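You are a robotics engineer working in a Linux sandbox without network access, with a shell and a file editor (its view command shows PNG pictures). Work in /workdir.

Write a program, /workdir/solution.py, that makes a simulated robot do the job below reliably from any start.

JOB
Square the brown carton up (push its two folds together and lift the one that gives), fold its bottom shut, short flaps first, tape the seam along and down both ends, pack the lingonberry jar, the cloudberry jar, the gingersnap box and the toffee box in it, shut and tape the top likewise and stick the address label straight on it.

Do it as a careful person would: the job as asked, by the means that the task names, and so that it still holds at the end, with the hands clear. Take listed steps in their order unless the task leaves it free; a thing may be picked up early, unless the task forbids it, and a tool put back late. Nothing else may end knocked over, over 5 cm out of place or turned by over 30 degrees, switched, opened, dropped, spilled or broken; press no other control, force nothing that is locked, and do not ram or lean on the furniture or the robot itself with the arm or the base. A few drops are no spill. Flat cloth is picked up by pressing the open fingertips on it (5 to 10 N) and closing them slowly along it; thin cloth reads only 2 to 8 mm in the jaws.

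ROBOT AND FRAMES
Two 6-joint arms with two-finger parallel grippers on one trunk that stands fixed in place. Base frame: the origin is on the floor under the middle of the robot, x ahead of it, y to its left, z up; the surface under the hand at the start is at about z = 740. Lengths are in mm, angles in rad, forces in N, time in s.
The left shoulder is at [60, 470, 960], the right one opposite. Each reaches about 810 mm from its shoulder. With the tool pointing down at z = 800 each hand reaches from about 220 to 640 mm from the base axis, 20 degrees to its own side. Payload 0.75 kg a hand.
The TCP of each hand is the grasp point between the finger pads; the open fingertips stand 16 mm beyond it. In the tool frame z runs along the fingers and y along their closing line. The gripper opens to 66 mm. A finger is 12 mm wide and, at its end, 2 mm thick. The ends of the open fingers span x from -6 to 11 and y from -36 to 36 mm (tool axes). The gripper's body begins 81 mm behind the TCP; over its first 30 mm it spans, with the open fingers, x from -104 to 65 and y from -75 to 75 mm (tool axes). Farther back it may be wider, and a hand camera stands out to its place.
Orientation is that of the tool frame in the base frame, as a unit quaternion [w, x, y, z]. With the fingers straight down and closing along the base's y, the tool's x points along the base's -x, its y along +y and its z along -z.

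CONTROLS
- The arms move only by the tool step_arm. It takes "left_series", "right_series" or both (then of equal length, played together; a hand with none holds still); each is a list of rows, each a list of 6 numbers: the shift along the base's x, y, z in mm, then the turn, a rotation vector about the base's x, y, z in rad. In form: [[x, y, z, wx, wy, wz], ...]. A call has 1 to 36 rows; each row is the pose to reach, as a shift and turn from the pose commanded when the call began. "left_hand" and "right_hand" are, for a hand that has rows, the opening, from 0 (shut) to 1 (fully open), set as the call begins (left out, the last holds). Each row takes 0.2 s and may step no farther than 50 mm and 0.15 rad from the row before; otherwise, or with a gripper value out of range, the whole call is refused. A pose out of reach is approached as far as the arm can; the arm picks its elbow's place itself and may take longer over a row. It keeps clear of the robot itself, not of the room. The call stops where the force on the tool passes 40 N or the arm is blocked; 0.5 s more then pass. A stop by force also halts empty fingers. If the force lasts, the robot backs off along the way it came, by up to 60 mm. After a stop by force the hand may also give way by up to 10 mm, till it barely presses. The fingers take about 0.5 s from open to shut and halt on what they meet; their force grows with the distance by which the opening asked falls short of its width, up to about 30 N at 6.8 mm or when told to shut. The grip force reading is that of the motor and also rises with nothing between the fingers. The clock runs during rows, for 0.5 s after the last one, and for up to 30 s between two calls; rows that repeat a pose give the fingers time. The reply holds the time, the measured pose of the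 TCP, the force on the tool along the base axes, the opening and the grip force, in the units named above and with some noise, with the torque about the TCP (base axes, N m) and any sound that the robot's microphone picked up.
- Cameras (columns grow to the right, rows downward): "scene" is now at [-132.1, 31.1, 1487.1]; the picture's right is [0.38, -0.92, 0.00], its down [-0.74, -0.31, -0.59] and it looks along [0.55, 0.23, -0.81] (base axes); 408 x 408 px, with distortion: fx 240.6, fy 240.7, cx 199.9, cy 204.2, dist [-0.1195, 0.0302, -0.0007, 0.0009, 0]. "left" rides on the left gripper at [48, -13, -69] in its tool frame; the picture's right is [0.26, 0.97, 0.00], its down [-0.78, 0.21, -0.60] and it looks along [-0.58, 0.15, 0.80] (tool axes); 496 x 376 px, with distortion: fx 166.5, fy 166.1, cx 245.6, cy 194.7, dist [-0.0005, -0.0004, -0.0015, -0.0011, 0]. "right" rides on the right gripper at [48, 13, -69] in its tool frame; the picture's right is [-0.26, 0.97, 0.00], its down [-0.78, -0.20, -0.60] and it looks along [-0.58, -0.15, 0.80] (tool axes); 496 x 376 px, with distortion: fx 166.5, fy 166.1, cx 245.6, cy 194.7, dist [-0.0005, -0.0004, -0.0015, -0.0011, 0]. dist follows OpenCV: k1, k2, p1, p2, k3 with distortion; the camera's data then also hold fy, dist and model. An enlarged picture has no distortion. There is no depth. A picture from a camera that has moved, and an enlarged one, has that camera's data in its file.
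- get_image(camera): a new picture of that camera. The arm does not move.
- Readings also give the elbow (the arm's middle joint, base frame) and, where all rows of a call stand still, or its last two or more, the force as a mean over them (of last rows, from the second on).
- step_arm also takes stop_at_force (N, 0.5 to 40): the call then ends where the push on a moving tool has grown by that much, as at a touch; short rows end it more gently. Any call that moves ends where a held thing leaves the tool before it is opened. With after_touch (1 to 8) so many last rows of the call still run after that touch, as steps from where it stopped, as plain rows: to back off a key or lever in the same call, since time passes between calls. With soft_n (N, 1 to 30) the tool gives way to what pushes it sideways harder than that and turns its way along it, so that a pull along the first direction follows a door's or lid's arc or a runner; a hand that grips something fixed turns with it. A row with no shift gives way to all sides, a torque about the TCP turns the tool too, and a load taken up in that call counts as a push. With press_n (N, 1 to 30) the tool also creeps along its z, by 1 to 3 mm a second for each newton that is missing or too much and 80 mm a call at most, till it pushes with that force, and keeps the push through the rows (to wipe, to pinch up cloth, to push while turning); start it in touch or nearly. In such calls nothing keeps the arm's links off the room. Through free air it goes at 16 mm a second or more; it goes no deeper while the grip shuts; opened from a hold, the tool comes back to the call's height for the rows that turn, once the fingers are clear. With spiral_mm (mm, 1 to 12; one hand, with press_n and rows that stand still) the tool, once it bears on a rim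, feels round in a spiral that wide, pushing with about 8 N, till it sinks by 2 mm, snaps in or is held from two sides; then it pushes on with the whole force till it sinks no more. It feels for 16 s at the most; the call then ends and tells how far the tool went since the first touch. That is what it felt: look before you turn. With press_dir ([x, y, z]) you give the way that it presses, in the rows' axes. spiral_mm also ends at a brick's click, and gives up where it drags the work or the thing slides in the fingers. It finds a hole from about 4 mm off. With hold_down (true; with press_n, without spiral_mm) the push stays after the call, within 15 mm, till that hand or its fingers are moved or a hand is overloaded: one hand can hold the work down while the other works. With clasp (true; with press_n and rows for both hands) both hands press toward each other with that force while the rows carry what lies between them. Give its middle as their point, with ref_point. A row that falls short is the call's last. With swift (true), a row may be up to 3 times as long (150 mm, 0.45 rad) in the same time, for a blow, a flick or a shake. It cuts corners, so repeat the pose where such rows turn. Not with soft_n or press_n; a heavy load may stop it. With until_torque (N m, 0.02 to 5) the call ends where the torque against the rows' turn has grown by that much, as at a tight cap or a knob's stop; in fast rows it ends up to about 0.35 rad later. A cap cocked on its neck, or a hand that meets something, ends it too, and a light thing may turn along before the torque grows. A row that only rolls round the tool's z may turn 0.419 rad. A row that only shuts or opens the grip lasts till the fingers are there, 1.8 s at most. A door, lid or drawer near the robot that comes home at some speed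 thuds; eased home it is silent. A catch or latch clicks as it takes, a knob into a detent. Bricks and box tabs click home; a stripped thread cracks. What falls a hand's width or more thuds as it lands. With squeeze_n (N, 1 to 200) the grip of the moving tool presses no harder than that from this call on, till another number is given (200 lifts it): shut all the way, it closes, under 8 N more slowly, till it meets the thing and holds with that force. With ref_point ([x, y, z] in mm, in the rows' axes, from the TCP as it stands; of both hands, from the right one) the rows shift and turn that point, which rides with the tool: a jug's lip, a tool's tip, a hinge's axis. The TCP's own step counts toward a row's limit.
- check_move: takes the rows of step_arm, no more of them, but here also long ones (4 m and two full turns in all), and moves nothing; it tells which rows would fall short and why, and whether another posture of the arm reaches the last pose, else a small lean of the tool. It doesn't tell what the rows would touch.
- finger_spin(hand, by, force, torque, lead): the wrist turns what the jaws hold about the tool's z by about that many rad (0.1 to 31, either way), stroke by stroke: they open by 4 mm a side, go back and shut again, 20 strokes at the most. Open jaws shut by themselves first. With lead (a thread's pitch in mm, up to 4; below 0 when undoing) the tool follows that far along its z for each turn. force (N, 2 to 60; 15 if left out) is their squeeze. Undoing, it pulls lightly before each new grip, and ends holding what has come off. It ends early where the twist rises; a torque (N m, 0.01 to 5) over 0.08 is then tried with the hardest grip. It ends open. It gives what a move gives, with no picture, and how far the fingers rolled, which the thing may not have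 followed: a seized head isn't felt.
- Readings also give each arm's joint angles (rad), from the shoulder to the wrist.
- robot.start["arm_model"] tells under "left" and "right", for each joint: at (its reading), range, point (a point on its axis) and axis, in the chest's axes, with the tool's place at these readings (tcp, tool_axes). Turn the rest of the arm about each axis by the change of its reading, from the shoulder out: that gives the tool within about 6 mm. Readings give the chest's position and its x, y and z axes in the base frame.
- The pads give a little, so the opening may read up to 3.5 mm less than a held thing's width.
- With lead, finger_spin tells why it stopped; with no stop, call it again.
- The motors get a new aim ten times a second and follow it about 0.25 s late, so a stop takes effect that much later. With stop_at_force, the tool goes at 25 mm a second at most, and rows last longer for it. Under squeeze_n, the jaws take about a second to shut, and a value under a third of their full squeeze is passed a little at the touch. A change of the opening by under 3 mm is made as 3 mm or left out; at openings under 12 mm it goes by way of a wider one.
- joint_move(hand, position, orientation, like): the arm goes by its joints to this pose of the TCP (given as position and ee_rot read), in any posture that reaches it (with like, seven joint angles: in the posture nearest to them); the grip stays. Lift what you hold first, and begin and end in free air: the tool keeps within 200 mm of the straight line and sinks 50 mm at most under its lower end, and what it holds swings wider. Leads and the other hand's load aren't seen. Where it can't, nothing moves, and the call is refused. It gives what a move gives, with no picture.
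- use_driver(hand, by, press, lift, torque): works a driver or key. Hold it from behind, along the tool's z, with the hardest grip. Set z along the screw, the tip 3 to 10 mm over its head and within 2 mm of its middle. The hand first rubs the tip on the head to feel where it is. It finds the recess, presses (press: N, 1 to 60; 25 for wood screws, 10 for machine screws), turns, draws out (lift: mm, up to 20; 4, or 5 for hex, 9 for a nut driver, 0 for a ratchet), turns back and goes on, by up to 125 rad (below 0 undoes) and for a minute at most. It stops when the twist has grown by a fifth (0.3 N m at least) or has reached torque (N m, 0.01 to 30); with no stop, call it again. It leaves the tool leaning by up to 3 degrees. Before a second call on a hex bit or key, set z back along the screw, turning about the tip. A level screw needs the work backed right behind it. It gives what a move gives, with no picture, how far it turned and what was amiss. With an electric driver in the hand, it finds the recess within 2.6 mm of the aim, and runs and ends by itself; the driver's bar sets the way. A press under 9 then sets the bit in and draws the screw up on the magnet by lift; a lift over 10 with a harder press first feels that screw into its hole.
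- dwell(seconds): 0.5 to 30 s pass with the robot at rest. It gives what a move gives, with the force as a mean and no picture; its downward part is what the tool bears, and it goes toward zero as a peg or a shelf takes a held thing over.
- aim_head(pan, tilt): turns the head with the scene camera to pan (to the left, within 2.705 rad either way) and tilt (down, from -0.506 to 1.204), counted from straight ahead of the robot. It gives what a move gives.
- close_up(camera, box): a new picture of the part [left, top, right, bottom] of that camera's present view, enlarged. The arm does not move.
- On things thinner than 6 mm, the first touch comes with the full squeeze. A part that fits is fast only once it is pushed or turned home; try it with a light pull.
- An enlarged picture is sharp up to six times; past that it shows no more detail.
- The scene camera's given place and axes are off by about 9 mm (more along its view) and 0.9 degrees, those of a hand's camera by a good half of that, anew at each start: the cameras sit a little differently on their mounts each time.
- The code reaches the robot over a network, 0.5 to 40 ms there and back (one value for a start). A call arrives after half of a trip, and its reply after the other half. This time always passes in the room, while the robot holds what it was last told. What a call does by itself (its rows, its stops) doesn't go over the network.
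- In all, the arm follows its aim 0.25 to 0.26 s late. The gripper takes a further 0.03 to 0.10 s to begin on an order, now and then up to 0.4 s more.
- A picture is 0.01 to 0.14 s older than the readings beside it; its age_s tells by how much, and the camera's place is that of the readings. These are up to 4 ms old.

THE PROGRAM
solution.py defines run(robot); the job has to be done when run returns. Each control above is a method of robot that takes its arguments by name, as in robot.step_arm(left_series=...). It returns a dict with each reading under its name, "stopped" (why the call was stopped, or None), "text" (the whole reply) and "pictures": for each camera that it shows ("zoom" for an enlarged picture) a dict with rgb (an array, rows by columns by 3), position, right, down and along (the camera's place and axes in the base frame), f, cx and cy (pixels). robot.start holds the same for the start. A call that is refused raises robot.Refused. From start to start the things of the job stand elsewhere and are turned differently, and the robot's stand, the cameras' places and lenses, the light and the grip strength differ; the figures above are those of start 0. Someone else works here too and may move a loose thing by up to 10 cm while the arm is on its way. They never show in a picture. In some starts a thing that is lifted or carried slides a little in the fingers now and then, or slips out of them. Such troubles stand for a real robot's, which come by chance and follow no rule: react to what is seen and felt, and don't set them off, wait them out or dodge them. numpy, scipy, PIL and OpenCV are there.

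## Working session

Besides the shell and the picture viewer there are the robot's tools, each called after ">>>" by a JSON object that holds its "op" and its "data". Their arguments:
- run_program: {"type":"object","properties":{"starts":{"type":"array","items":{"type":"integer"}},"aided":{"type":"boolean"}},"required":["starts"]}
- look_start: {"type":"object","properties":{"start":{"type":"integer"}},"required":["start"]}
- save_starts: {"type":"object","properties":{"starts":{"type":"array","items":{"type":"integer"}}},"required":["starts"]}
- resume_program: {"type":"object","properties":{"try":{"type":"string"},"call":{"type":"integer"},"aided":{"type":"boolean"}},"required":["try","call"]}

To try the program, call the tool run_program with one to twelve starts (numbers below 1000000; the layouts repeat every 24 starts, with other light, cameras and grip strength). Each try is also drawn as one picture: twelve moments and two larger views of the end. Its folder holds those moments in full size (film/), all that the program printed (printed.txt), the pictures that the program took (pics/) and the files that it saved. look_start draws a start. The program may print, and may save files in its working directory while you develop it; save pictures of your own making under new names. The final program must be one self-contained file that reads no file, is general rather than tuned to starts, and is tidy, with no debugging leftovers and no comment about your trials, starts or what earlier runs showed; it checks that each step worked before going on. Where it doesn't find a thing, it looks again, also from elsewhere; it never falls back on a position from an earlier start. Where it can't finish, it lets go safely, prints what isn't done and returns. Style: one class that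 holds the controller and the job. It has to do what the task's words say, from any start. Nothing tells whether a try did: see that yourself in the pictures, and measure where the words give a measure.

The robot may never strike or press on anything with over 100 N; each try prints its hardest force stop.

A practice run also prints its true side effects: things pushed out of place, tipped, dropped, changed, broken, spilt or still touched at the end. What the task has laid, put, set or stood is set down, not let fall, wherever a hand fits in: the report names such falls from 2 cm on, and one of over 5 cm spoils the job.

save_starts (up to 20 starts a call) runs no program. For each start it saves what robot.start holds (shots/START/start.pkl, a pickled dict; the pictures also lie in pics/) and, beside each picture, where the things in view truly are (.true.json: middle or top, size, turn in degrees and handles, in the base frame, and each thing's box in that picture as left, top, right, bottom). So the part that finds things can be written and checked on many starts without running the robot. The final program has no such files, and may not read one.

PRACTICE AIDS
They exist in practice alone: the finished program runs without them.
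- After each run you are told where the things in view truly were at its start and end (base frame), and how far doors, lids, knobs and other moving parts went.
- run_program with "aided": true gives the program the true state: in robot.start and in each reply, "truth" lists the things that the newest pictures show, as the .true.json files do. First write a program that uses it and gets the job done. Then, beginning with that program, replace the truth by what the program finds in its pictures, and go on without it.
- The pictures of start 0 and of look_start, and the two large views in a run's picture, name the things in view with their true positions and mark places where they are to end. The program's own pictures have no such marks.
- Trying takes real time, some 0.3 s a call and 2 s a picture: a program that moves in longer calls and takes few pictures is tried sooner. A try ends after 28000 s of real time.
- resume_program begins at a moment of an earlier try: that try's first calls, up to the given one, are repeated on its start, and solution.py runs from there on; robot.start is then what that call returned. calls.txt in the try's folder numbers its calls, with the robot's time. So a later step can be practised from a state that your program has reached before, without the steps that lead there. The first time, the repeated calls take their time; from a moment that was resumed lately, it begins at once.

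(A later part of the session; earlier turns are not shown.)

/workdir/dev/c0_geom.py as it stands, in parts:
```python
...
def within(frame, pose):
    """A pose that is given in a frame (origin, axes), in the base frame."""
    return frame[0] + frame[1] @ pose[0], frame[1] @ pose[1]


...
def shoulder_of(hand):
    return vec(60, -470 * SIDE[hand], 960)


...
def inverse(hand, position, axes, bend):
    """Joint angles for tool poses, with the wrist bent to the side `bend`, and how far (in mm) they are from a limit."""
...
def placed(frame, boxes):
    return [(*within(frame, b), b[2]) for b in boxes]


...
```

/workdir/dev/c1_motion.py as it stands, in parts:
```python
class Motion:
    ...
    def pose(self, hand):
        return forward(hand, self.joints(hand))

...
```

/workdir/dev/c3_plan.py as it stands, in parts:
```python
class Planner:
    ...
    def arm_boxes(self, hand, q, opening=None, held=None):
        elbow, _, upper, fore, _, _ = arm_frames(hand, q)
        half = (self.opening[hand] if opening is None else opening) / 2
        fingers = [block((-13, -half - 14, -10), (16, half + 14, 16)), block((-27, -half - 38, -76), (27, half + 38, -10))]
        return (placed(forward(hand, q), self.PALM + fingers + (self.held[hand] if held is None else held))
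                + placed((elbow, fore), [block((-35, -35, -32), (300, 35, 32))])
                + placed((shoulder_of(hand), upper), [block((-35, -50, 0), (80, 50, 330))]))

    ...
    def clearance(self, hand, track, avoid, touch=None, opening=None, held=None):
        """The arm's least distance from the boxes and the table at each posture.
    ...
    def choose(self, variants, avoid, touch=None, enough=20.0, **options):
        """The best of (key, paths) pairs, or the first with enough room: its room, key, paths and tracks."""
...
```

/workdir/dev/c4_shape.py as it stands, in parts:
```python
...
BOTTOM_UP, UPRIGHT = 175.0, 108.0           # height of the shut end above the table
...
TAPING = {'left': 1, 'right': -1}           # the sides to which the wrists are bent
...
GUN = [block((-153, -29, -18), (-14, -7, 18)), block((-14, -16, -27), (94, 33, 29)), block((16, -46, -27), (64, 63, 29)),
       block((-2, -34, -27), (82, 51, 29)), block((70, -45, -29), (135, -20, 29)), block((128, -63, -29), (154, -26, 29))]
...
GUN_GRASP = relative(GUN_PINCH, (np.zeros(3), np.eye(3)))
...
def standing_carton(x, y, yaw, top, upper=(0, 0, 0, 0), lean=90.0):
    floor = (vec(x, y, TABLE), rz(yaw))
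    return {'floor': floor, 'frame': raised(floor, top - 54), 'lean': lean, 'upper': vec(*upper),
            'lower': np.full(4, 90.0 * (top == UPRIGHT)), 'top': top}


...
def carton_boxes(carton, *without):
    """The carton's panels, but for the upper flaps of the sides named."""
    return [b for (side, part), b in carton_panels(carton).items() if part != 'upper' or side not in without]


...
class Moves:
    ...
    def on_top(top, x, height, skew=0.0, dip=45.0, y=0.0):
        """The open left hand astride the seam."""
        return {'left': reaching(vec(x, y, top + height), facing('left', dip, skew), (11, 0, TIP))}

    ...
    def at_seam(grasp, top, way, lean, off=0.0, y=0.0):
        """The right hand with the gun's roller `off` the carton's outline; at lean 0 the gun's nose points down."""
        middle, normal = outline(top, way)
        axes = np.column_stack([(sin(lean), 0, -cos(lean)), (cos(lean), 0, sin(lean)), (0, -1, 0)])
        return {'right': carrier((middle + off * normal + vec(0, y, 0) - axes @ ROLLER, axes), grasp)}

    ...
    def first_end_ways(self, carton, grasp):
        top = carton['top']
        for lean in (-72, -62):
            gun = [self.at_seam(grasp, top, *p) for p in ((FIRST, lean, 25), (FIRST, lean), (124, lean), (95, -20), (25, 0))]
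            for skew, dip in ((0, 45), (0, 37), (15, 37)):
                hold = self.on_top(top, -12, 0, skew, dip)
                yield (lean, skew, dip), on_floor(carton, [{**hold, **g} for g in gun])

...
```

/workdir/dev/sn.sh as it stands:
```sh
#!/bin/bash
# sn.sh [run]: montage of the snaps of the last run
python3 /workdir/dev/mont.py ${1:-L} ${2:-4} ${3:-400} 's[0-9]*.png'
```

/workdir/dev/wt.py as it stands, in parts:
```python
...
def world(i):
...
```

```bash
cd /workdir/dev; cat dev.py mock.py wt.py sv.py mont.py
```

```text
import pickle, time, json, os
np.set_printoptions(precision=1, suppress=True, linewidth=170)
class Dev:
    n=0
    def call(self,name,**k):
        self.n+=1
        r=super().call(name,**k)
        if not hasattr(self,'truth'): self.truth={}
        self.take_truth(r)
        if r.get('stopped'): print('STOP',self.n,r['stopped'])
        for l in r['text'].split('\n'):
            if not l.startswith(('time_s','left_','right_','chest','head pan','left joints','right joints','picture','truth','taken','stops so far','stopped in')) and 'times; it has' not in l and l.strip() and name!='check_move': print('  >>',self.n,l[:200])
        return r
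    def take_truth(self,r):
        if r.get('truth'):
            self.fresh=set()
            for t in r['truth']:
                k=t['name'].replace('brown carton ','').replace('brown ',''); self.truth[k]=t; self.fresh.add(k)
    def free_way(self,hand,goal,*a):
        t=time.time(); w=super().free_way(hand,goal,*a)
        if getattr(self,'verbose',0) or time.time()-t>3: print('   way',hand,'%.1fs'%(time.time()-t),*[np.degrees(q).round().astype(int) for q in [self.aim[hand]]+w])
        return w
    def show(self,*hs,tag=''):
        for h in hs:
            p,R=self.pose(h)
            print(self.n,tag,h[0],'p',p,'lag',self.lag(h),'rot',np.degrees(turn_of(self.aimed(h)[1]@R.T)),'F',np.round(self.reading[h+'_ft_force']),'w',self.width(h),self.reading[h+'_gripper_force'])
    def cs(self,tag=''):
        ab=lambda k:''.join(w[:2] if i==0 else w[0].upper() for i,w in enumerate(k.split()))
        c=self.truth.get('carton') if 'carton' in self.fresh else None
        print(self.n,tag,'%.0fs'%self.reading['time_s'],c and (c['centre'],c['yaw'],c['tilt']),' '.join('%s=%d'%(ab(k),t['now']) for k,t in sorted(self.truth.items()) if 'now' in t and k in self.fresh))
    def dump(self,name):
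        pickle.dump({k:v for k,v in self.__dict__.items() if k not in('robot','reading','heard')},open(name+'.pkl','wb')); print('saved',name,'at call',self.n)
    def snap(self,P,span=450,name=None):
        """scene close-up around a point"""
        if getattr(self,'head',None)!=tuple(self.reading['head pan, tilt']) or not hasattr(self,'ov'):
            self.ov=self.picture('scene'); self.head=tuple(self.reading['head pan, tilt'])
        v=self.corrected('scene',self.ov); u=project(v,P)[0]; r=span/2*v['f']/np.linalg.norm(P-v['position'])
        u=np.clip(u,r+1,407-r)
        z=self.corrected('scene',self.enlarged('scene',(u[0]-r,u[1]-r,u[0]+r,u[1]+r)))
        if name: cv2.imwrite('s%03d_%s.png'%(self.n,name),z['rgb'][...,::-1])
        return z

tcp=lambda tip,R:(tip-16*R[:,2],R)
def gun(roller,travel,theta,dip=0,pinch=vec(-38,-18,-7)):
    t=rz(travel)[:,0]; c,s=math.cos(math.radians(theta)),math.sin(math.radians(theta))
    x=-c*UP-s*t; y=-c*t+s*UP; G=np.column_stack([x,y,np.cross(x,y)])
    return roller+G@(pinch-vec(141.5,-50.5,0)), G@ry(-dip)@DOWN
def gun_truth(b):
    g=b.truth['blue tape gun']
    if not g['handles']: return vec(0,0,0),np.eye(3)
    C=vec(*g['centre']); d=unit(vec(*g['handles'][0])-C); y=b.pose('right')[1][:,1]
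    z=unit(np.cross(-d,y)); G=np.column_stack([-d,np.cross(z,-d),z])@rz(-math.degrees(math.atan2(18,94)))
    return C+G@vec(141.5,-50.5,0),G
def gun_show(b,tag=''):
    r,G=gun_truth(b); p,R=b.pose('right')
    print('    roller',r,'in hand',R.T@(r-p),'twist',np.degrees(turn_of(R.T@G@DOWN)),'qlag',(b.aim['right']-b.joints('right'))*1000,[ (k,v) for k,v in b.truth.items() if 'tape' in k and 'gun' not in k])
def at(point,R,local): return point-R@np.asarray(local,float),R
def cframe(b):
    c=b.truth['carton']; O=vec(*c['centre'][:2],TABLE); Rc=rz(c['yaw']); return (lambda x,y,z:O+Rc@vec(x,y,z)),c['yaw']
def cpose(b):
    """carton axes (x along the long walls, y toward the top flaps, z from front wall to back wall) and the front wall's centre"""
    T=b.truth; c=vec(*T['carton']['centre']); g=lambda k:vec(*T[k]['centre'])
    return c
def flaps(b,tag=''):
    b.picture('scene'); b.cs(tag)
def sframe(b):
    """standing carton: W(x along, y across, z) about its middle"""
    c=b.truth['carton']; yaw=c['yaw']; t=b.truth['right wall']['now'] if 'right wall' in b.fresh else b.truth['left wall']['now']
    up=1 if c['centre'][2]>830 else -1
    O=vec(*c['centre'][:2],TABLE)+rz(yaw)@vec(70*math.cos(math.radians(t)),up*71.75,0)
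    return (lambda x,y,z:O+rz(yaw)@vec(x,y,z)),yaw
def gun_grasp(b):
    b.picture('scene')
    if type(b.robot).__name__=='Mock': return getattr(b,'grasp',None) or (vec(-159,-31,111),ry(38.3)@DOWN)
    r,G=gun_truth(b); p,R=b.pose('right'); b.grasp=(R.T@(r-p),R.T@G); return b.grasp
def gun2(grasp,roller,travel,theta):
    t=rz(travel)[:,0]; c,s=math.cos(math.radians(theta)),math.sin(math.radians(theta))
    x=-c*UP-s*t; y=-c*t+s*UP; R=np.column_stack([x,y,np.cross(x,y)])@grasp[1].T
    return roller-R@grasp[0],R
def gun_rel(b,W,yaw,tag=''):
    r,G=gun_truth(b); p,R=b.pose('right'); Y=rz(yaw); T=b.truth; g=Y.T@G
    print(b.n,tag,'roller',Y.T@(r-W(0,0,0)),'phi %.0f side %.0f skew %.0f'%(math.degrees(math.atan2(g[0,0],-g[2,0])),math.degrees(math.asin(g[2,2])),math.degrees(math.asin(g[0,2]))),'inhand',R.T@(r-p),'lag',b.lag('right'),'F',np.round(Y.T@b.reading['right_ft_force']),'w',b.width('right'),'| cart',T['carton']['centre'],T['carton']['yaw'],T['carton']['tilt'],[T[k+' bottom flap']['now'] for k in('front','back')],[(k,v) for k,v in T.items() if 'tape' in k and 'gun' not in k])

LEAF={0:(175,116,318,117),1:(241,96,385,83),2:(185,92,325,71),3:(218,71,362,50),4:(215,94,357,80),5:(216,85,357,86),6:(218,64,358,80),7:(234,104,378,84),8:(233,55,372,90),9:(215,87,357,89),10:(210,107,348,81),11:(184,105,322,122),12:(172,100,307,128),13:(255,103,395,77),14:(176,52,318,75),15:(217,113,355,96),16:(253,88,394,98),17:(215,107,355,103),18:(162,81,302,63),19:(166,85,306,104),20:(230,78,370,80),21:(250,52,395,53),22:(235,82,376,101),23:(172,65,312,78)}
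class Truth:
    """perception stand-ins"""
    def mock(s): return type(s.robot).__name__=='Mock'
    def true_world(s,i):
        T=s.truth; fr=lambda t:(vec(*t['centre']),rz(t['yaw']))
        for k in ITEMS+('preserve board',):
            if k in T: h=vec(*T[k]['size'])/2; s.world[k]=placed(fr(T[k]),[block(-h,h)])
        if 'address label' in T: s.world['feeder']=placed(fr(T['address label']),[block((-60,-35,-75),(60,85,0)),block((-38,-57,-2),(38,0,0))])
        s.gun=fr(T['blue tape gun']); s.world['gun']=placed(s.gun,GUN)
        u=LEAF[i]; p,q=vec(900-3*u[1],700-3*u[0],TABLE),vec(900-3*u[3],700-3*u[2],TABLE)
        s.world['leaflet']=placed(((p+q)/2,rz(bearing(q-p))@rx(-15)),[block((-215,0,0),(215,20,280))])
    def true_carton(s):
        T=s.truth; c=T['carton']; yaw=c['yaw']; x,y,z=c['centre']
        t=[T[k]['now'] for k in('right wall','left wall') if k in s.fresh] or [T.get('left wall',{'now':88})['now']]; t=t[0]
        now=lambda k,e:T.get('%s %s flap'%(k,e),{'now':0})['now']
        if c['tilt']<45: return lying_carton(x,y,yaw,t)
        if c['tilt']>135:
            o=vec(x,y,0)+rz(yaw)@vec(70*cos(t),0,0); k=lying_carton(*(o-rz(yaw)@vec(70*cos(t),0,0))[:2],yaw,t,True); k['upper']=vec(*[now(a,'top') for a in('back','right','front','left')]); return k
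        up=1 if z>830 else -1; o=vec(x,y,0)+rz(yaw)@vec(70*cos(t),up*71.75,0)
        if up>0: return standing_carton(o[0],o[1],yaw,BOTTOM_UP,[now(a,'bottom') for a in('front','right','back','left')],t)
        return standing_carton(o[0],o[1],yaw,UPRIGHT,[now(a,'top') for a in('back','right','front','left')],180-t)
    def see_carton(s):
        s.picture('scene')
        if s.mock(): s.set_carton(getattr(s,'carton',None) or s.true_carton()); return
        c=s.true_carton(); s.set_carton(c); print(s.n,'%.0fs carton'%s.reading['time_s'],c['floor'][0][:2],round(bearing(c['floor'][1][:,0])),'tilt',s.truth['carton']['tilt'],'lean',c['lean'],c['upper'])
    def see_gun(s):
        s.picture('scene'); g=s.truth['blue tape gun']; s.gun=vec(*g['centre']),rz(g['yaw']); s.world['gun']=placed(s.gun,GUN)
    def true_grasp(s):
        s.picture('scene')
        if s.mock(): return GUN_GRASP
        g=s.truth['blue tape gun']; C=vec(*g['centre']); d=unit(vec(*g['handles'][0])-C); p,R=s.pose('right'); y=R@GUN_GRASP[1][:,1]
        z=unit(np.cross(-d,y)); G=np.column_stack([-d,np.cross(z,-d),z])@rz(-math.degrees(math.atan2(18,94)))
        return relative((p,R),(C,G))
    def see_grasp(s):
        s.grasp=s.true_grasp(); s.held['right']=placed(s.grasp,GUN); s.show_grasp(s.grasp)
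    def show_grasp(s,g,tag=''):
        print(s.n,tag,'grasp: roller',g[0]+g[1]@ROLLER,'turn',np.degrees(turn_of(g[1]@GUN_GRASP[1].T)),'q',np.degrees(s.joints('right')).round(),'w',s.width('right'))
    def gun_rep(s,tag):
        g=s.true_grasp(); fl=s.carton['floor']; loc=lambda pose,g:relative(fl,within(within(pose,g),(ROLLER,np.eye(3))))
        t,r,a=loc(s.pose('right'),g),loc(s.pose('right'),s.grasp),loc(s.aimed('right'),s.grasp); c=s.carton if s.mock() else s.true_carton()
        print(s.n,tag,'aim',a[0],'read',r[0],'true',t[0],'phi %.0f side %.0f'%(math.degrees(math.atan2(t[1][0,0],-t[1][2,0])),math.degrees(math.asin(t[1][2,2]))),'| cart',relative(fl,c['floor'])[0][:2],round(bearing(c['floor'][1][:,0])),s.truth['carton']['tilt'],c['upper'][[0,2]])
        s.log=getattr(s,'log',[])+[dict(tag=tag,aim=s.aim['right'].copy(),sent=s.sent['right'].copy(),read=s.read_joints('right'),err=s.joint_error['right'],slack=s.slack['right'].copy(),g=g,grasp=s.grasp,floor=fl,top=s.carton['top'],F=s.reading['right_ft_force'],T=s.reading['right_wrist_torque'])]
#!/usr/bin/env python3
"""kinematic dry run of ../solution.py: mock.py START [state.pkl]"""
import sys,pickle,json,runpy,os,io,contextlib,traceback
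import numpy as np
from c0_geom import *
class Refused(Exception): pass
class Mock:
    Refused=Refused
    def __init__(s,i,st):
        s.start=pickle.load(open(f'/workdir/shots/{i}/start.pkl','rb')); th={}
        for c in('scene','left','right'):
            for t in json.load(open(f'/workdir/shots/{i}/pics/000_{c}.true.json'))['things']: th[t['name']]=t
        if i==8: th['blue tape gun']={'name':'blue tape gun','centre':[427,-540,769],'yaw':-9,'tilt':0,'foot_top_z':[0,0],'handles':[]}
        if st and st.get('truth'): th.update({t['name']:t for t in st['truth'].values()})
        s.start['truth']=list(th.values()); s.r=dict(s.start); s.pics=s.start['pictures']; s.t=0
        s.q={h:np.delete(np.array(s.r[h+'_joint angles']),2) for h in HANDS}
        if st and 'sent' in st:
            s.q=dict(st['sent']); s.start=s.rep()
    def rep(s):
        r=dict(s.r); r['time_s']=s.t; r['text']='heard: rip'
        for h in HANDS: r[h+'_joint angles']=list(np.insert(s.q[h],2,0)); r[h+'_position']=list(forward(h,s.q[h])[0])
        return r
    def step_arm(s,**k):
        n=0
        for h in HANDS:
            if h+'_hand' in k: s.r[h+'_gripper_width']=66*k[h+'_hand']
            if h+'_series' not in k: continue
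            p,R=forward(h,s.q[h]); n=len(k[h+'_series']); last=np.zeros(3),np.eye(3)
            for row in k[h+'_series']:
                T=turn(row[3:]); assert np.linalg.norm(row[:3]-last[0])<=50 and np.linalg.norm(turn_of(T@last[1].T))<=.15,'row too long'
                last=np.array(row[:3]),T
                q=min([inverse(h,p+row[:3],T@R,bd)[0] for bd in(1,-1)],key=lambda q:np.abs(q-s.q[h]).sum())
                if (q<JOINT_RANGE[:,0]).any() or (q>JOINT_RANGE[:,1]).any() or np.linalg.norm(forward(h,q)[0]-p-row[:3])>1: q=None
                if q is None: print('MOCK unreachable',h,p+row[:3],file=sys.stderr)
                else: s.q[h]=q
        s.t+=.2*n+.5
        return s.rep()
    def get_image(s,camera): return {**s.rep(),'pictures':s.pics}
    def close_up(s,camera,box): return {'text':'','stopped':None,'pictures':{'zoom':s.pics[camera]}}
    def aim_head(s,pan,tilt): return s.rep()
    def dwell(s,seconds): s.t+=seconds; return s.rep()
os.makedirs('/tmp/mock',exist_ok=True); 
g=runpy.run_path('/workdir/solution.py'); os.chdir('/tmp/mock')
m=Mock(int(sys.argv[1]),pickle.load(open(g['STATE'],'rb')) if g.get('STATE') else None)
o=io.StringIO()
try:
    with contextlib.redirect_stdout(o): g['run'](m)
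    print(o.getvalue()[-6500:] if len(sys.argv)>2 else '','mock ok, %.0f s'%m.t)
except Exception: print(o.getvalue()[-600:]); traceback.print_exc(limit=-5)
"""truth worlds for offline planning"""
import runpy,sys,json,pickle,glob,subprocess
import numpy as np
src=''.join(open(f).read() for f in sorted(glob.glob('/workdir/dev/c[0-9]*.py')))
import re
exec(compile(src,'src','exec'))
np.set_printoptions(precision=1, suppress=True, linewidth=170)
Off=type('Off',tuple(globals()[c] for c in re.findall(r'^class (\w+):',src,re.M)[::-1]),{})
LEAF={0:(175,116,318,117),1:(241,96,385,83),2:(185,92,325,71),3:(218,71,362,50),4:(215,94,357,80),5:(216,85,357,86),6:(218,64,358,80),7:(234,104,378,84),8:(233,55,372,90),9:(215,87,357,89),10:(210,107,348,81),11:(184,105,322,122),12:(172,100,307,128),13:(255,103,395,77),14:(176,52,318,75),15:(217,113,355,96),16:(253,88,394,98),17:(215,107,355,103),18:(162,81,302,63),19:(166,85,306,104),20:(230,78,370,80),21:(250,52,395,53),22:(235,82,376,101),23:(172,65,312,78)}
def truth(i):
    th={}
    for c in('scene','left','right'):
        for t in json.load(open(f'/workdir/shots/{i}/pics/000_{c}.true.json'))['things']: th[t['name'].replace('brown carton ','').replace('brown ','')]=t
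    f=glob.glob(f'/workdir/runs/*_start{96+i}/survey.pkl')
    if f: th.update(pickle.load(open(f[0],'rb'))['truth'])
    return th
def world(i):
    T=truth(i); b=Off(); b.world={}; b.grasp=None; b.opening=dict.fromkeys(HANDS,66.); b.held={h:[] for h in HANDS}; b.T=T
    fr=lambda t:(vec(*t['centre']),rz(t['yaw']))
    for k in ITEMS+('preserve board',): s=vec(*T[k]['size'])/2; b.world[k]=placed(fr(T[k]),[block(-s,s)])
    l=T['address label']; b.world['feeder']=placed(fr(l),[block((-60,-35,-75),(60,85,0)),block((-38,-57,-2),(38,0,0))])
    c=T.get('carton') or {'centre':[T['inside top']['centre'][0]+45,T['inside top']['centre'][1],742],'yaw':T['inside top']['yaw']}; b.c0=c
    g=T.get('blue tape gun') or {'centre':[c['centre'][0]+25,c['centre'][1]-365,769],'yaw':5}; b.gun=fr(g); b.world['gun']=placed(b.gun,GUN)
    if i in LEAF:
        u=LEAF[i]; p,q=vec(900-3*u[1],700-3*u[0],TABLE),vec(900-3*u[3],700-3*u[2],TABLE)
    else: p,q=vec(c['centre'][0]+235,c['centre'][1]+170,TABLE),vec(c['centre'][0]+235,c['centre'][1]-250,TABLE)
    b.world['leaflet']=placed(((p+q)/2,rz(bearing(q-p))@rx(-15)),[block((-215,0,0),(215,20,280))])
    return b
def diag(b,paths,touch=None,openings={},held={},without=()):
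    out=[]; tr={}
    for h,poses in subdivide(paths,30,.17).items():
        o=[inverse(h,*poses,bd) for bd in(1,-1)]; k=int(o[1][1].min()-4>o[0][1].min()); q,room=o[k]; tr[h]=q; j=room.argmin()
        s='%s%s room %.0f@%d/%d q%s'%(h[0],'+-'[k],room.min(),j,len(room),np.degrees(q[j]).round().astype(int))
        for n,bx in [('body',b.BODY),('table',[])]+[(n,v) for n,v in b.world.items() if n not in without]:
            c=b.clearance(h,q,bx,[] if touch is not None else None,openings.get(h),held.get(h))
            t=b.clearance(h,q,[],[] if touch is not None else None,openings.get(h),held.get(h))
            if c.min()<20 and (n=='table' or c.min()<t.min()): s+=' %s %.0f@%d'%(n[:6],c.min(),c.argmin())
        if touch: c=b.clearance(h,q,[],touch,openings.get(h),held.get(h)); s+=' touch %.0f@%d'%(c.min(),c.argmin())
        out.append(s)
    if len(tr)==2:
        c=[b.clearance('left',[tr['left'][k]],[],b.arm_boxes('right',tr['right'][k],openings.get('right'),held.get('right')),openings.get('left'),[])[0] for k in range(len(tr['left']))]
        out.append('arms %.0f@%d'%(min(c),np.argmin(c)))
    return ' | '.join(out)
import pickle,glob,sys
from c0_geom import *
def load(s): return pickle.load(open(glob.glob(f'/workdir/runs/*_start{s}/survey.pkl')[0],'rb'))
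if __name__=='__main__':
    ims=[]
    for s in range(int(sys.argv[1]),int(sys.argv[1])+12):
        d=load(s); m=np.zeros((260,520,3),np.uint8)
        for v in [d['ov']]+d['tiles']:
            p=resample(v,vec(900,700,TABLE),vec(0,-3,0),vec(-3,0,0),(520,260)); k=cv2.erode(p.max(2),np.ones((3,3)))>0; m[k]=p[k]
        ims.append(m); T=d['truth']
        print(s,d['tiles'][0]['rgb'].shape,[(k,T[k].get('centre'),T[k].get('yaw'),T[k].get('size')) for k in T if 'leaf' in k or 'tub' in k])
    cv2.imwrite('/workdir/pics/m.png',np.vstack([np.hstack(ims[r*3:r*3+3]) for r in range(4)])[...,::-1])
import sys,glob
from PIL import Image, ImageDraw
# usage: mont.py run cols size ids...
run=sorted(glob.glob('/workdir/runs/*'))[-1] if sys.argv[1]=='L' else glob.glob('/workdir/runs/%s_*'%sys.argv[1].zfill(3))[0] if '/' not in sys.argv[1] else sys.argv[1]
cols=int(sys.argv[2]); size=int(sys.argv[3])
fs=[]
for a in sys.argv[4:]:
    if a=='all': fs+=[f for f in sorted(glob.glob(run+'/pics/*.png')) if '/000_' not in f]
    elif a=='film': fs+=sorted(glob.glob(run+'/film/*.png'))
    elif '-' in a and '*' not in a:
        lo,hi=map(int,a.split('-')); fs+=[f for f in sorted(glob.glob(run+'/pics/*.png')) if lo<=int(f.split('/')[-1].split('_')[0])<=hi]
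    elif a.isdigit(): fs+=sorted(glob.glob(run+'/pics/%03d_*.png'%int(a)))
    else: fs+=sorted(glob.glob(run+'/'+a))
ims=[Image.open(f).convert('RGB') for f in fs]
ims=[i.resize((size,int(i.height*size/i.width)),Image.LANCZOS) for i in ims]
rows=(len(ims)+cols-1)//cols
hs=[max(i.height for i in ims[r*cols:(r+1)*cols]) for r in range(rows)]
W=Image.new('RGB',(size*min(cols,len(ims)),sum(hs)))
for k,(i,f) in enumerate(zip(ims,fs)):
    ImageDraw.Draw(i).text((3,3),f.split('/')[-1][:-4],fill=(0,255,0))
    W.paste(i,(size*(k%cols),sum(hs[:k//cols])))
W.save('/workdir/pics/m.png'); print(W.size,len(ims))
```

>>> {"op": "resume_program", "data": {"try": "049_start8", "call": 104, "aided": true}}

```text
start 8: the program crashed; ended at 274 s after 52 calls; force stops 4, the hardest at 40 N; side effects: parcel gun is still touched; picture: runs/052_start8/film.png
truly, at the start (base frame, mm): brown carton middle [442.0, -133.0, 742.0], turned -89.0 degrees; lingonberry jar middle [321.0, 153.0, 781.0], turned 87.0 degrees; brown carton inside top [398.0, -134.0, 813.0], turned -89.0 degrees; cloudberry jar middle [327.0, 263.0, 781.0], turned 87.0 degrees; gingersnap box middle [408.0, 148.0, 768.0], turned 87.0 degrees; toffee box middle [414.0, 258.0, 765.0], turned 87.0 degrees; address label middle [518.0, 76.0, 815.0], turned -84.0 degrees; preserve board middle [366.0, 206.0, 744.0], turned 87.0 degrees; label feeder middle [544.0, 79.0, 777.0], turned -84.0 degrees; brown carton left bottom flap middle [360.0, -105.0, 748.0], turned to 0.0 degrees (shut 90.0, open 0.0); brown carton front bottom flap middle [356.0, -135.0, 742.0], turned to 0.0 degrees (shut 90.0, open 0.0); brown carton back bottom flap middle [359.0, -275.0, 751.0], turned to 0.0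 degrees (shut 90.0, open 0.0); brown carton left wall middle [442.0, -103.0, 748.0], turned to 2.0 degrees (shut 90.0, open 0.0); brown carton back wall middle [445.0, -273.0, 751.0], turned to 178.0 degrees (shut 90.0, open 0.0); brown carton left top flap middle [524.0, -102.0, 748.0], turned to 0.0 degrees (shut 90.0, open 0.0); brown carton front top flap middle [529.0, -132.0, 742.0], turned to 0.0 degrees (shut 90.0, open 0.0)
truly, at the end (base frame, mm): brown carton middle [307.0, -149.0, 861.0], turned -81.0 degrees; lingonberry jar middle [321.0, 153.0, 781.0], turned 87.0 degrees; cloudberry jar middle [327.0, 263.0, 781.0], turned 87.0 degrees; gingersnap box middle [408.0, 148.0, 768.0], turned 87.0 degrees; toffee box middle [414.0, 258.0, 765.0], turned 87.0 degrees; address label middle [518.0, 76.0, 815.0], turned -84.0 degrees; brown carton front bottom flap middle [343.0, -143.0, 912.0], turned to 90.5 degrees (shut 90.0, open 0.0); brown carton back bottom flap middle [414.0, -131.0, 912.0], turned to 90.5 degrees (shut 90.0, open 0.0); brown carton left bottom flap middle [369.0, -71.0, 906.0], turned to 92.9 degrees (shut 90.0, open 0.0); blue tape gun middle [353.0, 84.0, 956.0], turned -84.0 degrees; brown carton right bottom flap middle [388.0, -203.0, 906.0], turned to 94.0 degrees (shut 90.0, open 0.0); brown carton back wall middle [449.0, -125.0, 861.0], turned to 89.3 degrees (shut 90.0, open 0.0); brown carton left wall middle [363.0, -36.0, 861.0], turned to 90.7 degrees (shut 90.0, open 0.0); brown carton right wall middle [394.0, -238.0, 861.0], turned to 90.7 degrees (shut 90.0, open 0.0); brown carton front top flap middle [308.0, -149.0, 775.0], turned to 0.7 degrees (shut 90.0, open 0.0); brown carton left top flap middle [363.0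, -36.0, 779.0], turned to 0.0 degrees (shut 90.0, open 0.0)
truly, parts that move: brown carton left bottom flap turns from 90 (shut) to 0 (open) degrees: 0 at the start, 0 to 92.9 on the way, 92.9 at the end; brown carton front bottom flap turns from 90 (shut) to 0 (open) degrees: 0 at the start, 0 to 90.6 on the way, 90.5 at the end; brown carton back bottom flap turns from 90 (shut) to 0 (open) degrees: 0 at the start, 0 to 90.5 on the way, 90.5 at the end; brown carton left wall turns from 90 (shut) to 0 (open) degrees: 2 at the start, 2 to 90.7 on the way, 90.7 at the end; brown carton back wall turns from 90 (shut) to 0 (open) degrees: 178 at the start, 89.3 to 178 on the way, 89.3 at the end; brown carton left top flap turns from 90 (shut) to 0 (open) degrees: 0 at the start, 0 to 0 on the way, 0 at the end; brown carton front top flap turns from 90 (shut) to 0 (open) degrees: 0 at the start, 0 to 0.7 on the way, 0.7 at the end; brown carton right bottom flap turns from 90 (shut) to 0 (open) degrees: 94 at the start, 94 to 94 on the way, 94 at the end
m; short by 4.0 mm and 0.0 rad)
   stick -3 9.2 
STOP 151 stopped in row 3 (right hand): the force on the tool passed its limit at 40 N (the readings are from after the stop); the commanded pose is now the measured one
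   stick -6 10.6 
  >> 152 right hand out of reach, approached as far as the arm can: row 2 (row 2: the arm would meet the other arm; short by 9.0 mm and 0.017 rad)
   stick -9 15.1 
STOP 153 stopped in row 3 (right hand): the force on the tool passed its limit at 40 N (the readings are from after the stop); the commanded pose is now the measured one
   stick -12 18.6 
154 stuck aim [-121.1   -2.2  114.2] read [-121.1   -2.2  114.2] true [-120.9   -0.9  108. ] phi 61 side 2 | cart [ 4.  -0.6] -81 90 [90.5 90.5]
STOP 155 stopped in row 4 (right hand): the force on the tool passed its limit at 40 N (the readings are from after the stop); the commanded pose is now the measured one
  >> 155 right hand out of reach, approached as far as the arm can: row 3 (row 3: the arm would meet the other arm; short by 4.0 mm and 0.0 rad)
156 down aim [-116.5    0.3  108.8] read [-116.5    0.3  108.8] true [-117.1    2.9  105. ] phi 62 side 1 | cart [ 4.  -0.6] -81 90 [90.5 90.5]
Traceback (most recent call last):
  File "solution.py", line 1268, in run
    b.shift('right',rz(-81)@vec(15,0,0)); b.tape()
                                          ~~~~~~^^
  File "solution.py", line 1125, in tape
    self.guide((LAST, lean, 16), stride=5)
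    ~~~~~~~~~~^^^^^^^^^^^^^^^^^^^^^^^^^^^^
  File "solution.py", line 1070, in guide
    self.work([self.at_seam(self.grasp, self.carton['top'], *s, y=self.steer) for s in stations], **options)
    ~~~~~~~~~^^^^^^^^^^^^^^^^^^^^^^^^^^^^^^^^^^^^^^^^^^^^^^^^^^^^^^^^^^^^^^^^^^^^^^^^^^^^^^^^^^^^^^^^^^^^^^^
  File "solution.py", line 1005, in work
    return self.follow(on_floor(self.carton, poses), **options)
           ~~~~~~~~~~~^^^^^^^^^^^^^^^^^^^^^^^^^^^^^^^^^^^^^^^^^
  File "solution.py", line 393, in follow
    return self.play(self.trace(paths, stride, swing), grips, **options)
                     ~~~~~~~~~~^^^^^^^^^^^^^^^^^^^^^^
  File "solution.py", line 388, in trace
    raise Failed(f'the {hand} hand cannot reach {np.round(paths[hand][-1][0])}')
<run_path>.Failed: the right hand cannot reach [360. 150. 978.]
```

```bash
cd /workdir; cut -c1-220 runs/052_start8/printed.txt | head -90; dev/sn.sh L 3 450
```

```text
105 209s carton [ 378.7 -133.9] -81 tilt 90 lean 90.7 [45.6 94.  49.  92.9]
tape the right end (-72, 0, 45) 23
110 218s carton [ 377.7 -133.9] -81 tilt 90 lean 90.7 [89.5 94.  89.1 92.9]
111  grasp: roller [188.7  30.3  -8.6] turn [ 0.  -1.6 -0. ] q [ -7.  24. 153. -17. -88.  72.] w 21.6
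   stick 0 2.6 
   stick -3 5.3 
  >> 115 heard: rip
   stick -6 8.3 heard: rip
116 stuck aim [108.5  -4.  140.2] read [116.8   2.7 139.9] true [116.    1.4 140.7] phi -72 side -1 | cart [0. 0.] -81 90 [90.6 90.5]
  >> 117 heard: rip
118 wall aim [106.4  -6.2 171.2] read [115.3   0.5 165. ] true [115.5  -1.2 162.8] phi -70 side -0 | cart [-1.   0.2] -81 90 [90.6 90.5]
120 over aim [ 90.   -6.6 205. ] read [ 91.9  -4.5 203.4] true [ 92.1  -4.8 200.9] phi -15 side 1 | cart [-1.   0.2] -81 90 [90.6 90.5]
   stick 0 3.2 
   stick -3 5.1 
  >> 124 heard: rip
   stick -6 8.0 heard: rip
125 top aim [ 90.   -4.3 181. ] read [ 88.    2.3 189. ] true [ 86.7  -0.4 186.6] phi -16 side 0 | cart [-1.   0.2] -81 90 [90.6 90.5]
  >> 126 heard: rip, rip
127 way aim [ 60.   -6.1 179. ] read [ 58.1  -0.1 188.1] true [ 56.4  -2.  185.1] phi -2 side 0 | cart [-1.   0.2] -81 90 [90.6 90.5]
  >> 128 heard: rip
129 way aim [ 25.  -6. 179.] read [ 25.    0.2 188.4] true [ 21.5  -0.7 186. ] phi -2 side 0 | cart [-1.   0.2] -81 90 [90.6 90.5]
saved mid at call 130
  >> 134 heard: rip, rip
135 way aim [-15.   -6.2 179. ] read [-12.5   0.2 189.1] true [-15.   -0.5 185.4] phi 14 side 0 | cart [-1.   0.2] -81 90 [90.5 90.5]
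  >> 136 heard: rip
137 way aim [-55.   -6.3 179. ] read [-51.7   0.1 189. ] true [-54.4  -0.3 185.4] phi 14 side 0 | cart [-1.   0.2] -81 90 [90.5 90.5]
  >> 138 heard: rip
139 way aim [-92.   -6.4 179. ] read [-90.3  -1.2 188.9] true [-91.7   0.7 185.4] phi 14 side 0 | cart [-1.   0.2] -81 90 [90.5 90.5]
140 253s carton [ 377.7 -132.9] -81 tilt 90 lean 90.7 [90.5 94.  90.5 92.9]
tape the left end (-142, 62, (-20, 0, 0, 58)) 10
142 past aim [-124.5   -5.5  170.3] read [-124.6   -3.7  169.7] true [-126.6   -0.3  165.7] phi 29 side 1 | cart [ 4.  -0.6] -81 90 [90.5 90.5]
144 hover aim [-128.5   -2.5  152.2] read [-129.8   -1.6  151.1] true [-129.4    0.7  146.7] phi 61 side 1 | cart [ 4.  -0.6] -81 90 [90.5 90.5]
  >> 146 left hand out of reach, approached as far as the arm can: row 3 (row 3: the arm would meet the other arm; short by 3.0 mm and 0.0 rad)
147 held aim [-128.5   -2.5  152.2] read [-128.6   -1.8  148.8] true [-129.4    0.7  143.7] phi 61 side 1 | cart [ 4.  -0.6] -81 90 [90.5 90.5]
saved held at call 147
  >> 148 right hand out of reach, approached as far as the arm can: row 1 (row 1: the arm would meet the other arm; short by 29.0 mm and 0.035 rad)
STOP 149 stopped in row 4 (right hand): the force on the tool passed its limit at 40 N (the readings are from after the stop); the commanded pose is now the measured one
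   stick 0 3.3 
  >> 150 right hand out of reach, approached as far as the arm can: row 3 (row 3: the arm would meet the other arm; short by 4.0 mm and 0.0 rad)
   stick -3 9.2 
STOP 151 stopped in row 3 (right hand): the force on the tool passed its limit at 40 N (the readings are from after the stop); the commanded pose is now the measured one
   stick -6 10.6 
  >> 152 right hand out of reach, approached as far as the arm can: row 2 (row 2: the arm would meet the other arm; short by 9.0 mm and 0.017 rad)
   stick -9 15.1 
STOP 153 stopped in row 3 (right hand): the force on the tool passed its limit at 40 N (the readings are from after the stop); the commanded pose is now the measured one
   stick -12 18.6 
154 stuck aim [-121.1   -2.2  114.2] read [-121.1   -2.2  114.2] true [-120.9   -0.9  108. ] phi 61 side 2 | cart [ 4.  -0.6] -81 90 [90.5 90.5]
STOP 155 stopped in row 4 (right hand): the force on the tool passed its limit at 40 N (the readings are from after the stop); the commanded pose is now the measured one
  >> 155 right hand out of reach, approached as far as the arm can: row 3 (row 3: the arm would meet the other arm; short by 4.0 mm and 0.0 rad)
156 down aim [-116.5    0.3  108.8] read [-116.5    0.3  108.8] true [-117.1    2.9  105. ] phi 62 side 1 | cart [ 4.  -0.6] -81 90 [90.5 90.5]
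Traceback (most recent call last):
  File "solution.py", line 1268, in run
    b.shift('right',rz(-81)@vec(15,0,0)); b.tape()
                                          ~~~~~~^^
  File "solution.py", line 1125, in tape
    self.guide((LAST, lean, 16), stride=5)
    ~~~~~~~~~~^^^^^^^^^^^^^^^^^^^^^^^^^^^^
  File "solution.py", line 1070, in guide
    self.work([self.at_seam(self.grasp, self.carton['top'], *s, y=self.steer) for s in stations], **options)
    ~~~~~~~~~^^^^^^^^^^^^^^^^^^^^^^^^^^^^^^^^^^^^^^^^^^^^^^^^^^^^^^^^^^^^^^^^^^^^^^^^^^^^^^^^^^^^^^^^^^^^^^^
  File "solution.py", line 1005, in work
    return self.follow(on_floor(self.carton, poses), **options)
           ~~~~~~~~~~~^^^^^^^^^^^^^^^^^^^^^^^^^^^^^^^^^^^^^^^^^
  File "solution.py", line 393, in follow
    return self.play(self.trace(paths, stride, swing), grips, **options)
                     ~~~~~~~~~~^^^^^^^^^^^^^^^^^^^^^^
  File "solution.py", line 388, in trace
    raise Failed(f'the {hand} hand cannot reach {np.round(paths[hand][-1][0])}')
<run_path>.Failed: the right hand cannot reach [360. 150. 978.]
(450, 450) 1
```

View /workdir/runs/052_start8/film.png

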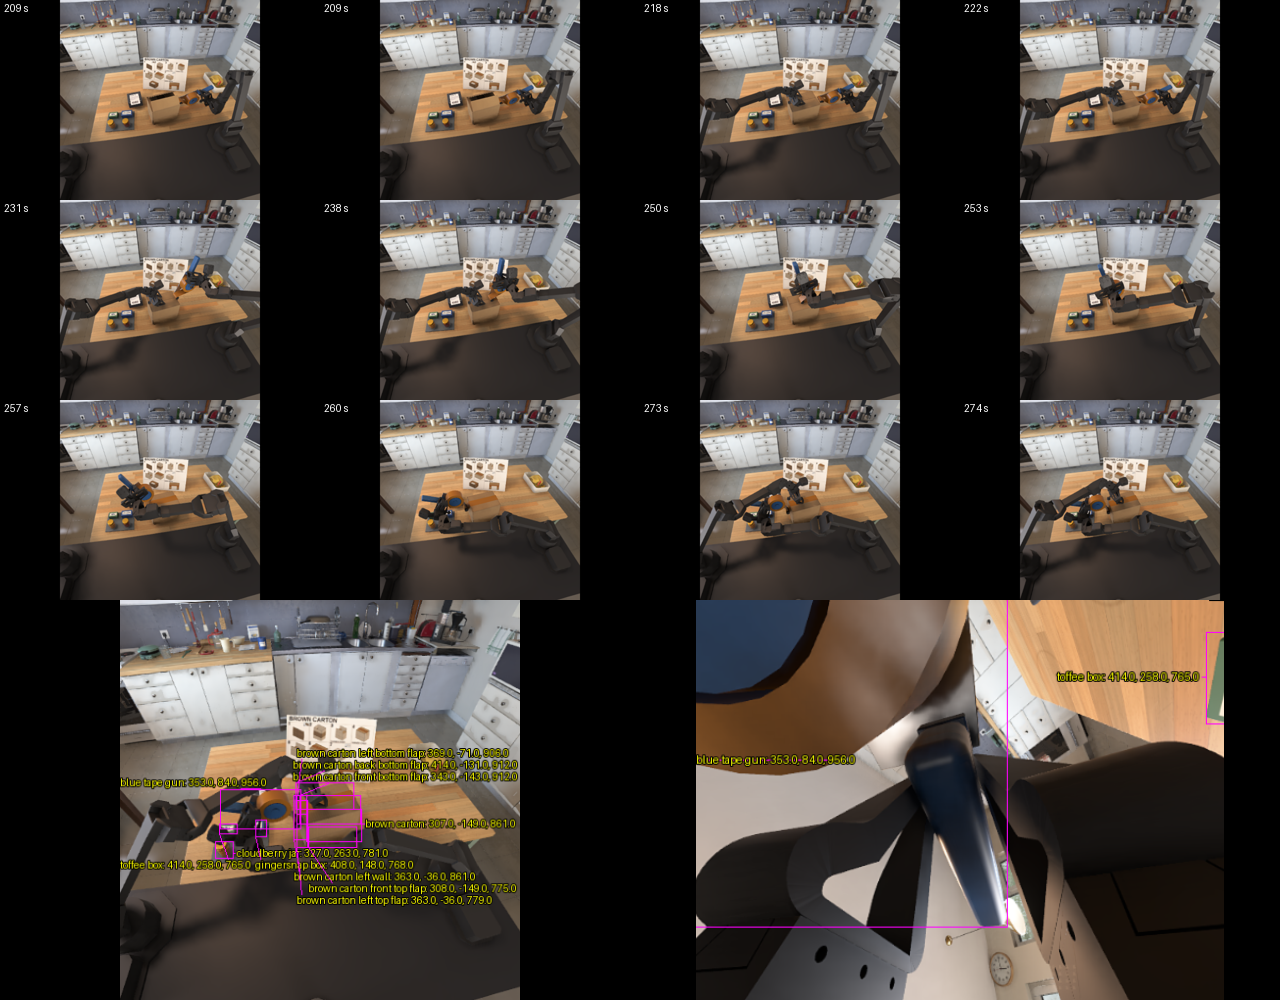

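```bash
cd /workdir/dev; cat > p6.py <<'E'
from wt import *
import itertools,time
b=world(8); b.world={}
b.grasp=GUN_GRASP; held=placed(GUN_GRASP,GUN)
def ext(h,pose): return np.linalg.norm(pose[0]-200*pose[1][...,2]-shoulder_of(h),axis=-1) if np.ndim(pose[0])==1 else None
holds=[(x,0,sk,dip,y) for x in(-70,-30,10) for sk in(-50,-30,-10,15,35) for dip in(35,45,55,65,75) for y in(0,35)]
def last(c,ways=(-160,-172)):
    top=c['top']; cb=carton_boxes(c); best=(-99,)
    L=[]
    for hd in holds:
        p=within(c['floor'],b.on_top(top,*hd)['left']); q,room=inverse('left',*p,1); room=min(room,585-ext('left',p))
        if room>0: L.append((room,hd,q))
    if not L: return best
    Q=np.array([l[2] for l in L]); R=np.array([l[0] for l in L])+15
    R=np.minimum(R,b.clearance('left',Q,b.BODY,cb,66,[])+5)
    for lean in(95,85,75,65):
        P=[within(c['floor'],b.at_seam(GUN_GRASP,top,w,lean,o)['right']) for w,o in((ways[0],12),(ways[1],0))]
        qs=[inverse('right',*p,-1) for p in P]; r=min(min(q[1] for q in qs),min(590-ext('right',p) for p in P))
        r=min(r,b.clearance('right',[q[0] for q in qs],b.BODY,cb,22,held).min())
        if r<=best[0]: continue
        a=b.clearance('left',Q,[],b.arm_boxes('right',qs[0][0],22,held),66,[])-5
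        s=np.minimum(np.minimum(a,R),r); k=s.argmax()
        if s[k]>best[0]: best=(s[k],lean,L[k][1])
    return best
def first(c):
    top=c['top']; cb=carton_boxes(c)
    return b.choose(b.first_end_ways(c,GUN_GRASP),b.BODY,cb,held={'right':held},openings={'left':66,'right':22},bends=TAPING)[0]
if __name__=='__main__':
  for top in(BOTTOM_UP,UPRIGHT):
    for yaw in(-80,-65,-50,-35):
        print('top',top,'yaw',yaw,' y=',list(range(-260,1,40)))
        for x in(320,360,400,440):
            row=[]
            for y in range(-260,1,40):
                c=standing_carton(x,y,yaw,top,(90,)*4); l=last(c)
                row.append('%3.0f/%3.0f'%(l[0],first(c))+(' %d'%l[1] if l[0]>5 else '   '))
            print(x,' | '.join(row))
E
time python3 p6.py
```

```text
top 175.0 yaw -80  y= [-260, -220, -180, -140, -100, -60, -20]
320  -3/ -5    |   4/ -1    |  23/  5 75 |  21/ -0 65 | -24/ -3    | -58/ -2    | -98/  6   
360  -3/-19    |  12/ 12 85 |  18/ 22 85 |  12/ 22 65 | -24/ 22    | -60/ 21    | -99/ 22   
400 -19/-35    |   9/  1 95 |  14/ 20 85 |   4/ 22    | -26/ 22    | -65/ 22    | -99/ 22   
440 -99/-53    |  -3/-18    |   9/ 12 85 |  -4/ 20    | -33/ 22    | -72/ 22    | -99/ 22   
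top 175.0 yaw -65  y= [-260, -220, -180, -140, -100, -60, -20]
320  -3/ -5    |   8/ 20 75 |  22/ 22 75 |  28/ 22 65 |  39/ 22 65 |  12/ 22 65 | -28/ 22   
360 -10/-19    |   1/ 18    |  10/ 22 75 |  24/ 22 75 |  30/ 22 65 |  13/ 22 65 | -27/ 22   
400  -9/-34    |  -0/  1    |   6/ 20 75 |  22/ 22 75 |  28/ 22 75 |  11/ 22 65 | -29/ 22   
440 -99/-52    |  -3/-18    |   7/ 16 85 |  24/ 22 85 |  26/ 22 75 |   6/ 22 65 | -33/ 22   
top 175.0 yaw -50  y= [-260, -220, -180, -140, -100, -60, -20]
320   1/-19    |  19/ 20 75 |  28/ 22 65 |  33/ 22 65 |  40/ 22 65 |  40/ 22 65 |  40/ 22 65
360  -1/-29    |   1/  8    |  19/ 22 75 |  28/ 22 65 |  40/ 22 65 |  44/ 22 65 |  46/ 22 65
400 -10/-42    |   1/ -5    |  16/ 20 75 |  24/ 22 75 |  29/ 22 65 |  40/ 22 65 |  45/ 22 65
440 -10/-57    |  -9/-21    |   1/ 14    |  18/ 22 75 |  25/ 22 75 |  30/ 22 65 |  40/ 22 65
top 175.0 yaw -35  y= [-260, -220, -180, -140, -100, -60, -20]
320  19/-45 75 |  25/ -6 65 |  25/ 20 65 |  25/ 22 65 |  25/ 22 65 |  25/ 22 65 |  25/ 22 65
360   1/-53    |  19/-15 75 |  25/ 20 65 |  33/ 22 65 |  40/ 22 65 |  46/ 22 65 |  48/ 22 65
400  -1/-64    |  19/-26 75 |  19/ 11 75 |  28/ 22 65 |  37/ 22 65 |  40/ 22 65 |  46/ 22 65
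440 -13/-77    |   1/-40    |  19/ -3 75 |  20/ 20 75 |  28/ 22 65 |  40/ 20 65 |  40/ 22 65
top 108.0 yaw -80  y= [-260, -220, -180, -140, -100, -60, -20]
320 -14/ -9    |  -5/-14    |  -5/-33    |  -5/-41    | -41/-36    | -59/-22    | -99/ -9   
360 -21/-23    |  -1/  2    |  11/ -8 65 |   5/-11 65 | -41/ -7    | -62/  0    | -99/ 12   
400 -24/-28    |  -1/  6    |  -1/ 14    |   1/ 13    | -44/ 16    | -66/ 21    | -99/ 22   
440 -99/-47    | -11/-23    |  -1/ 12    |  -6/ 22    | -44/ 22    | -74/ 22    | -99/ 22   
top 108.0 yaw -65  y= [-260, -220, -180, -140, -100, -60, -20]
320 -14/ -2    | -14/ 11    | -14/ 21    | -14/ 18    | -14/ 15    | -14/ 12    | -44/ 15   
360 -18/-23    | -14/ 20    | -14/ 22    | -14/ 22    | -14/ 22    | -14/ 12    | -44/ 14   
400 -21/-28    | -13/  7    |  -0/ 21    |   3/ 22    |   3/ 22    |  -1/ 22    | -44/ 18   
440 -99/-46    | -21/-23    |  -1/ 20    |   1/ 22    |  22/ 22 65 |  -5/ 22    | -44/ 22   
top 108.0 yaw -50  y= [-260, -220, -180, -140, -100, -60, -20]
320 -14/-23    | -14/ 20    | -14/ 22    | -14/ 22    | -14/ 22    | -14/ 22    | -14/ 20   
360 -14/-23    | -14/ 15    | -14/ 22    | -14/ 22    | -14/ 22    | -14/ 22    | -14/ 18   
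400 -26/-36    | -14/ -2    | -14/ 20    | -14/ 22    | -14/ 22    | -14/ 22    | -14/ 12   
440 -27/-51    | -14/-23    |  -7/ 20    |  -2/ 22    |  -2/ 22    |  -2/ 22    |  -2/ 14   
top 108.0 yaw -35  y= [-260, -220, -180, -140, -100, -60, -20]
320 -14/-39    | -14/ -4    | -14/ 22    | -14/ 22    | -14/ 22    | -14/ 22    | -14/ 22   
360 -14/-47    | -14/-23    | -14/ 20    | -14/ 22    | -14/ 22    | -14/ 22    | -14/ 22   
400 -14/-58    | -14/-23    | -14/ 17    | -14/ 22    | -14/ 22    | -14/ 22    | -14/ 22   
440 -26/-71    | -14/-34    | -14/  1    | -14/ 12    | -14/ 12    | -14/ 10    | -14/  7   
real	0m17.908s
user	0m16.781s
sys	0m0.996s
```

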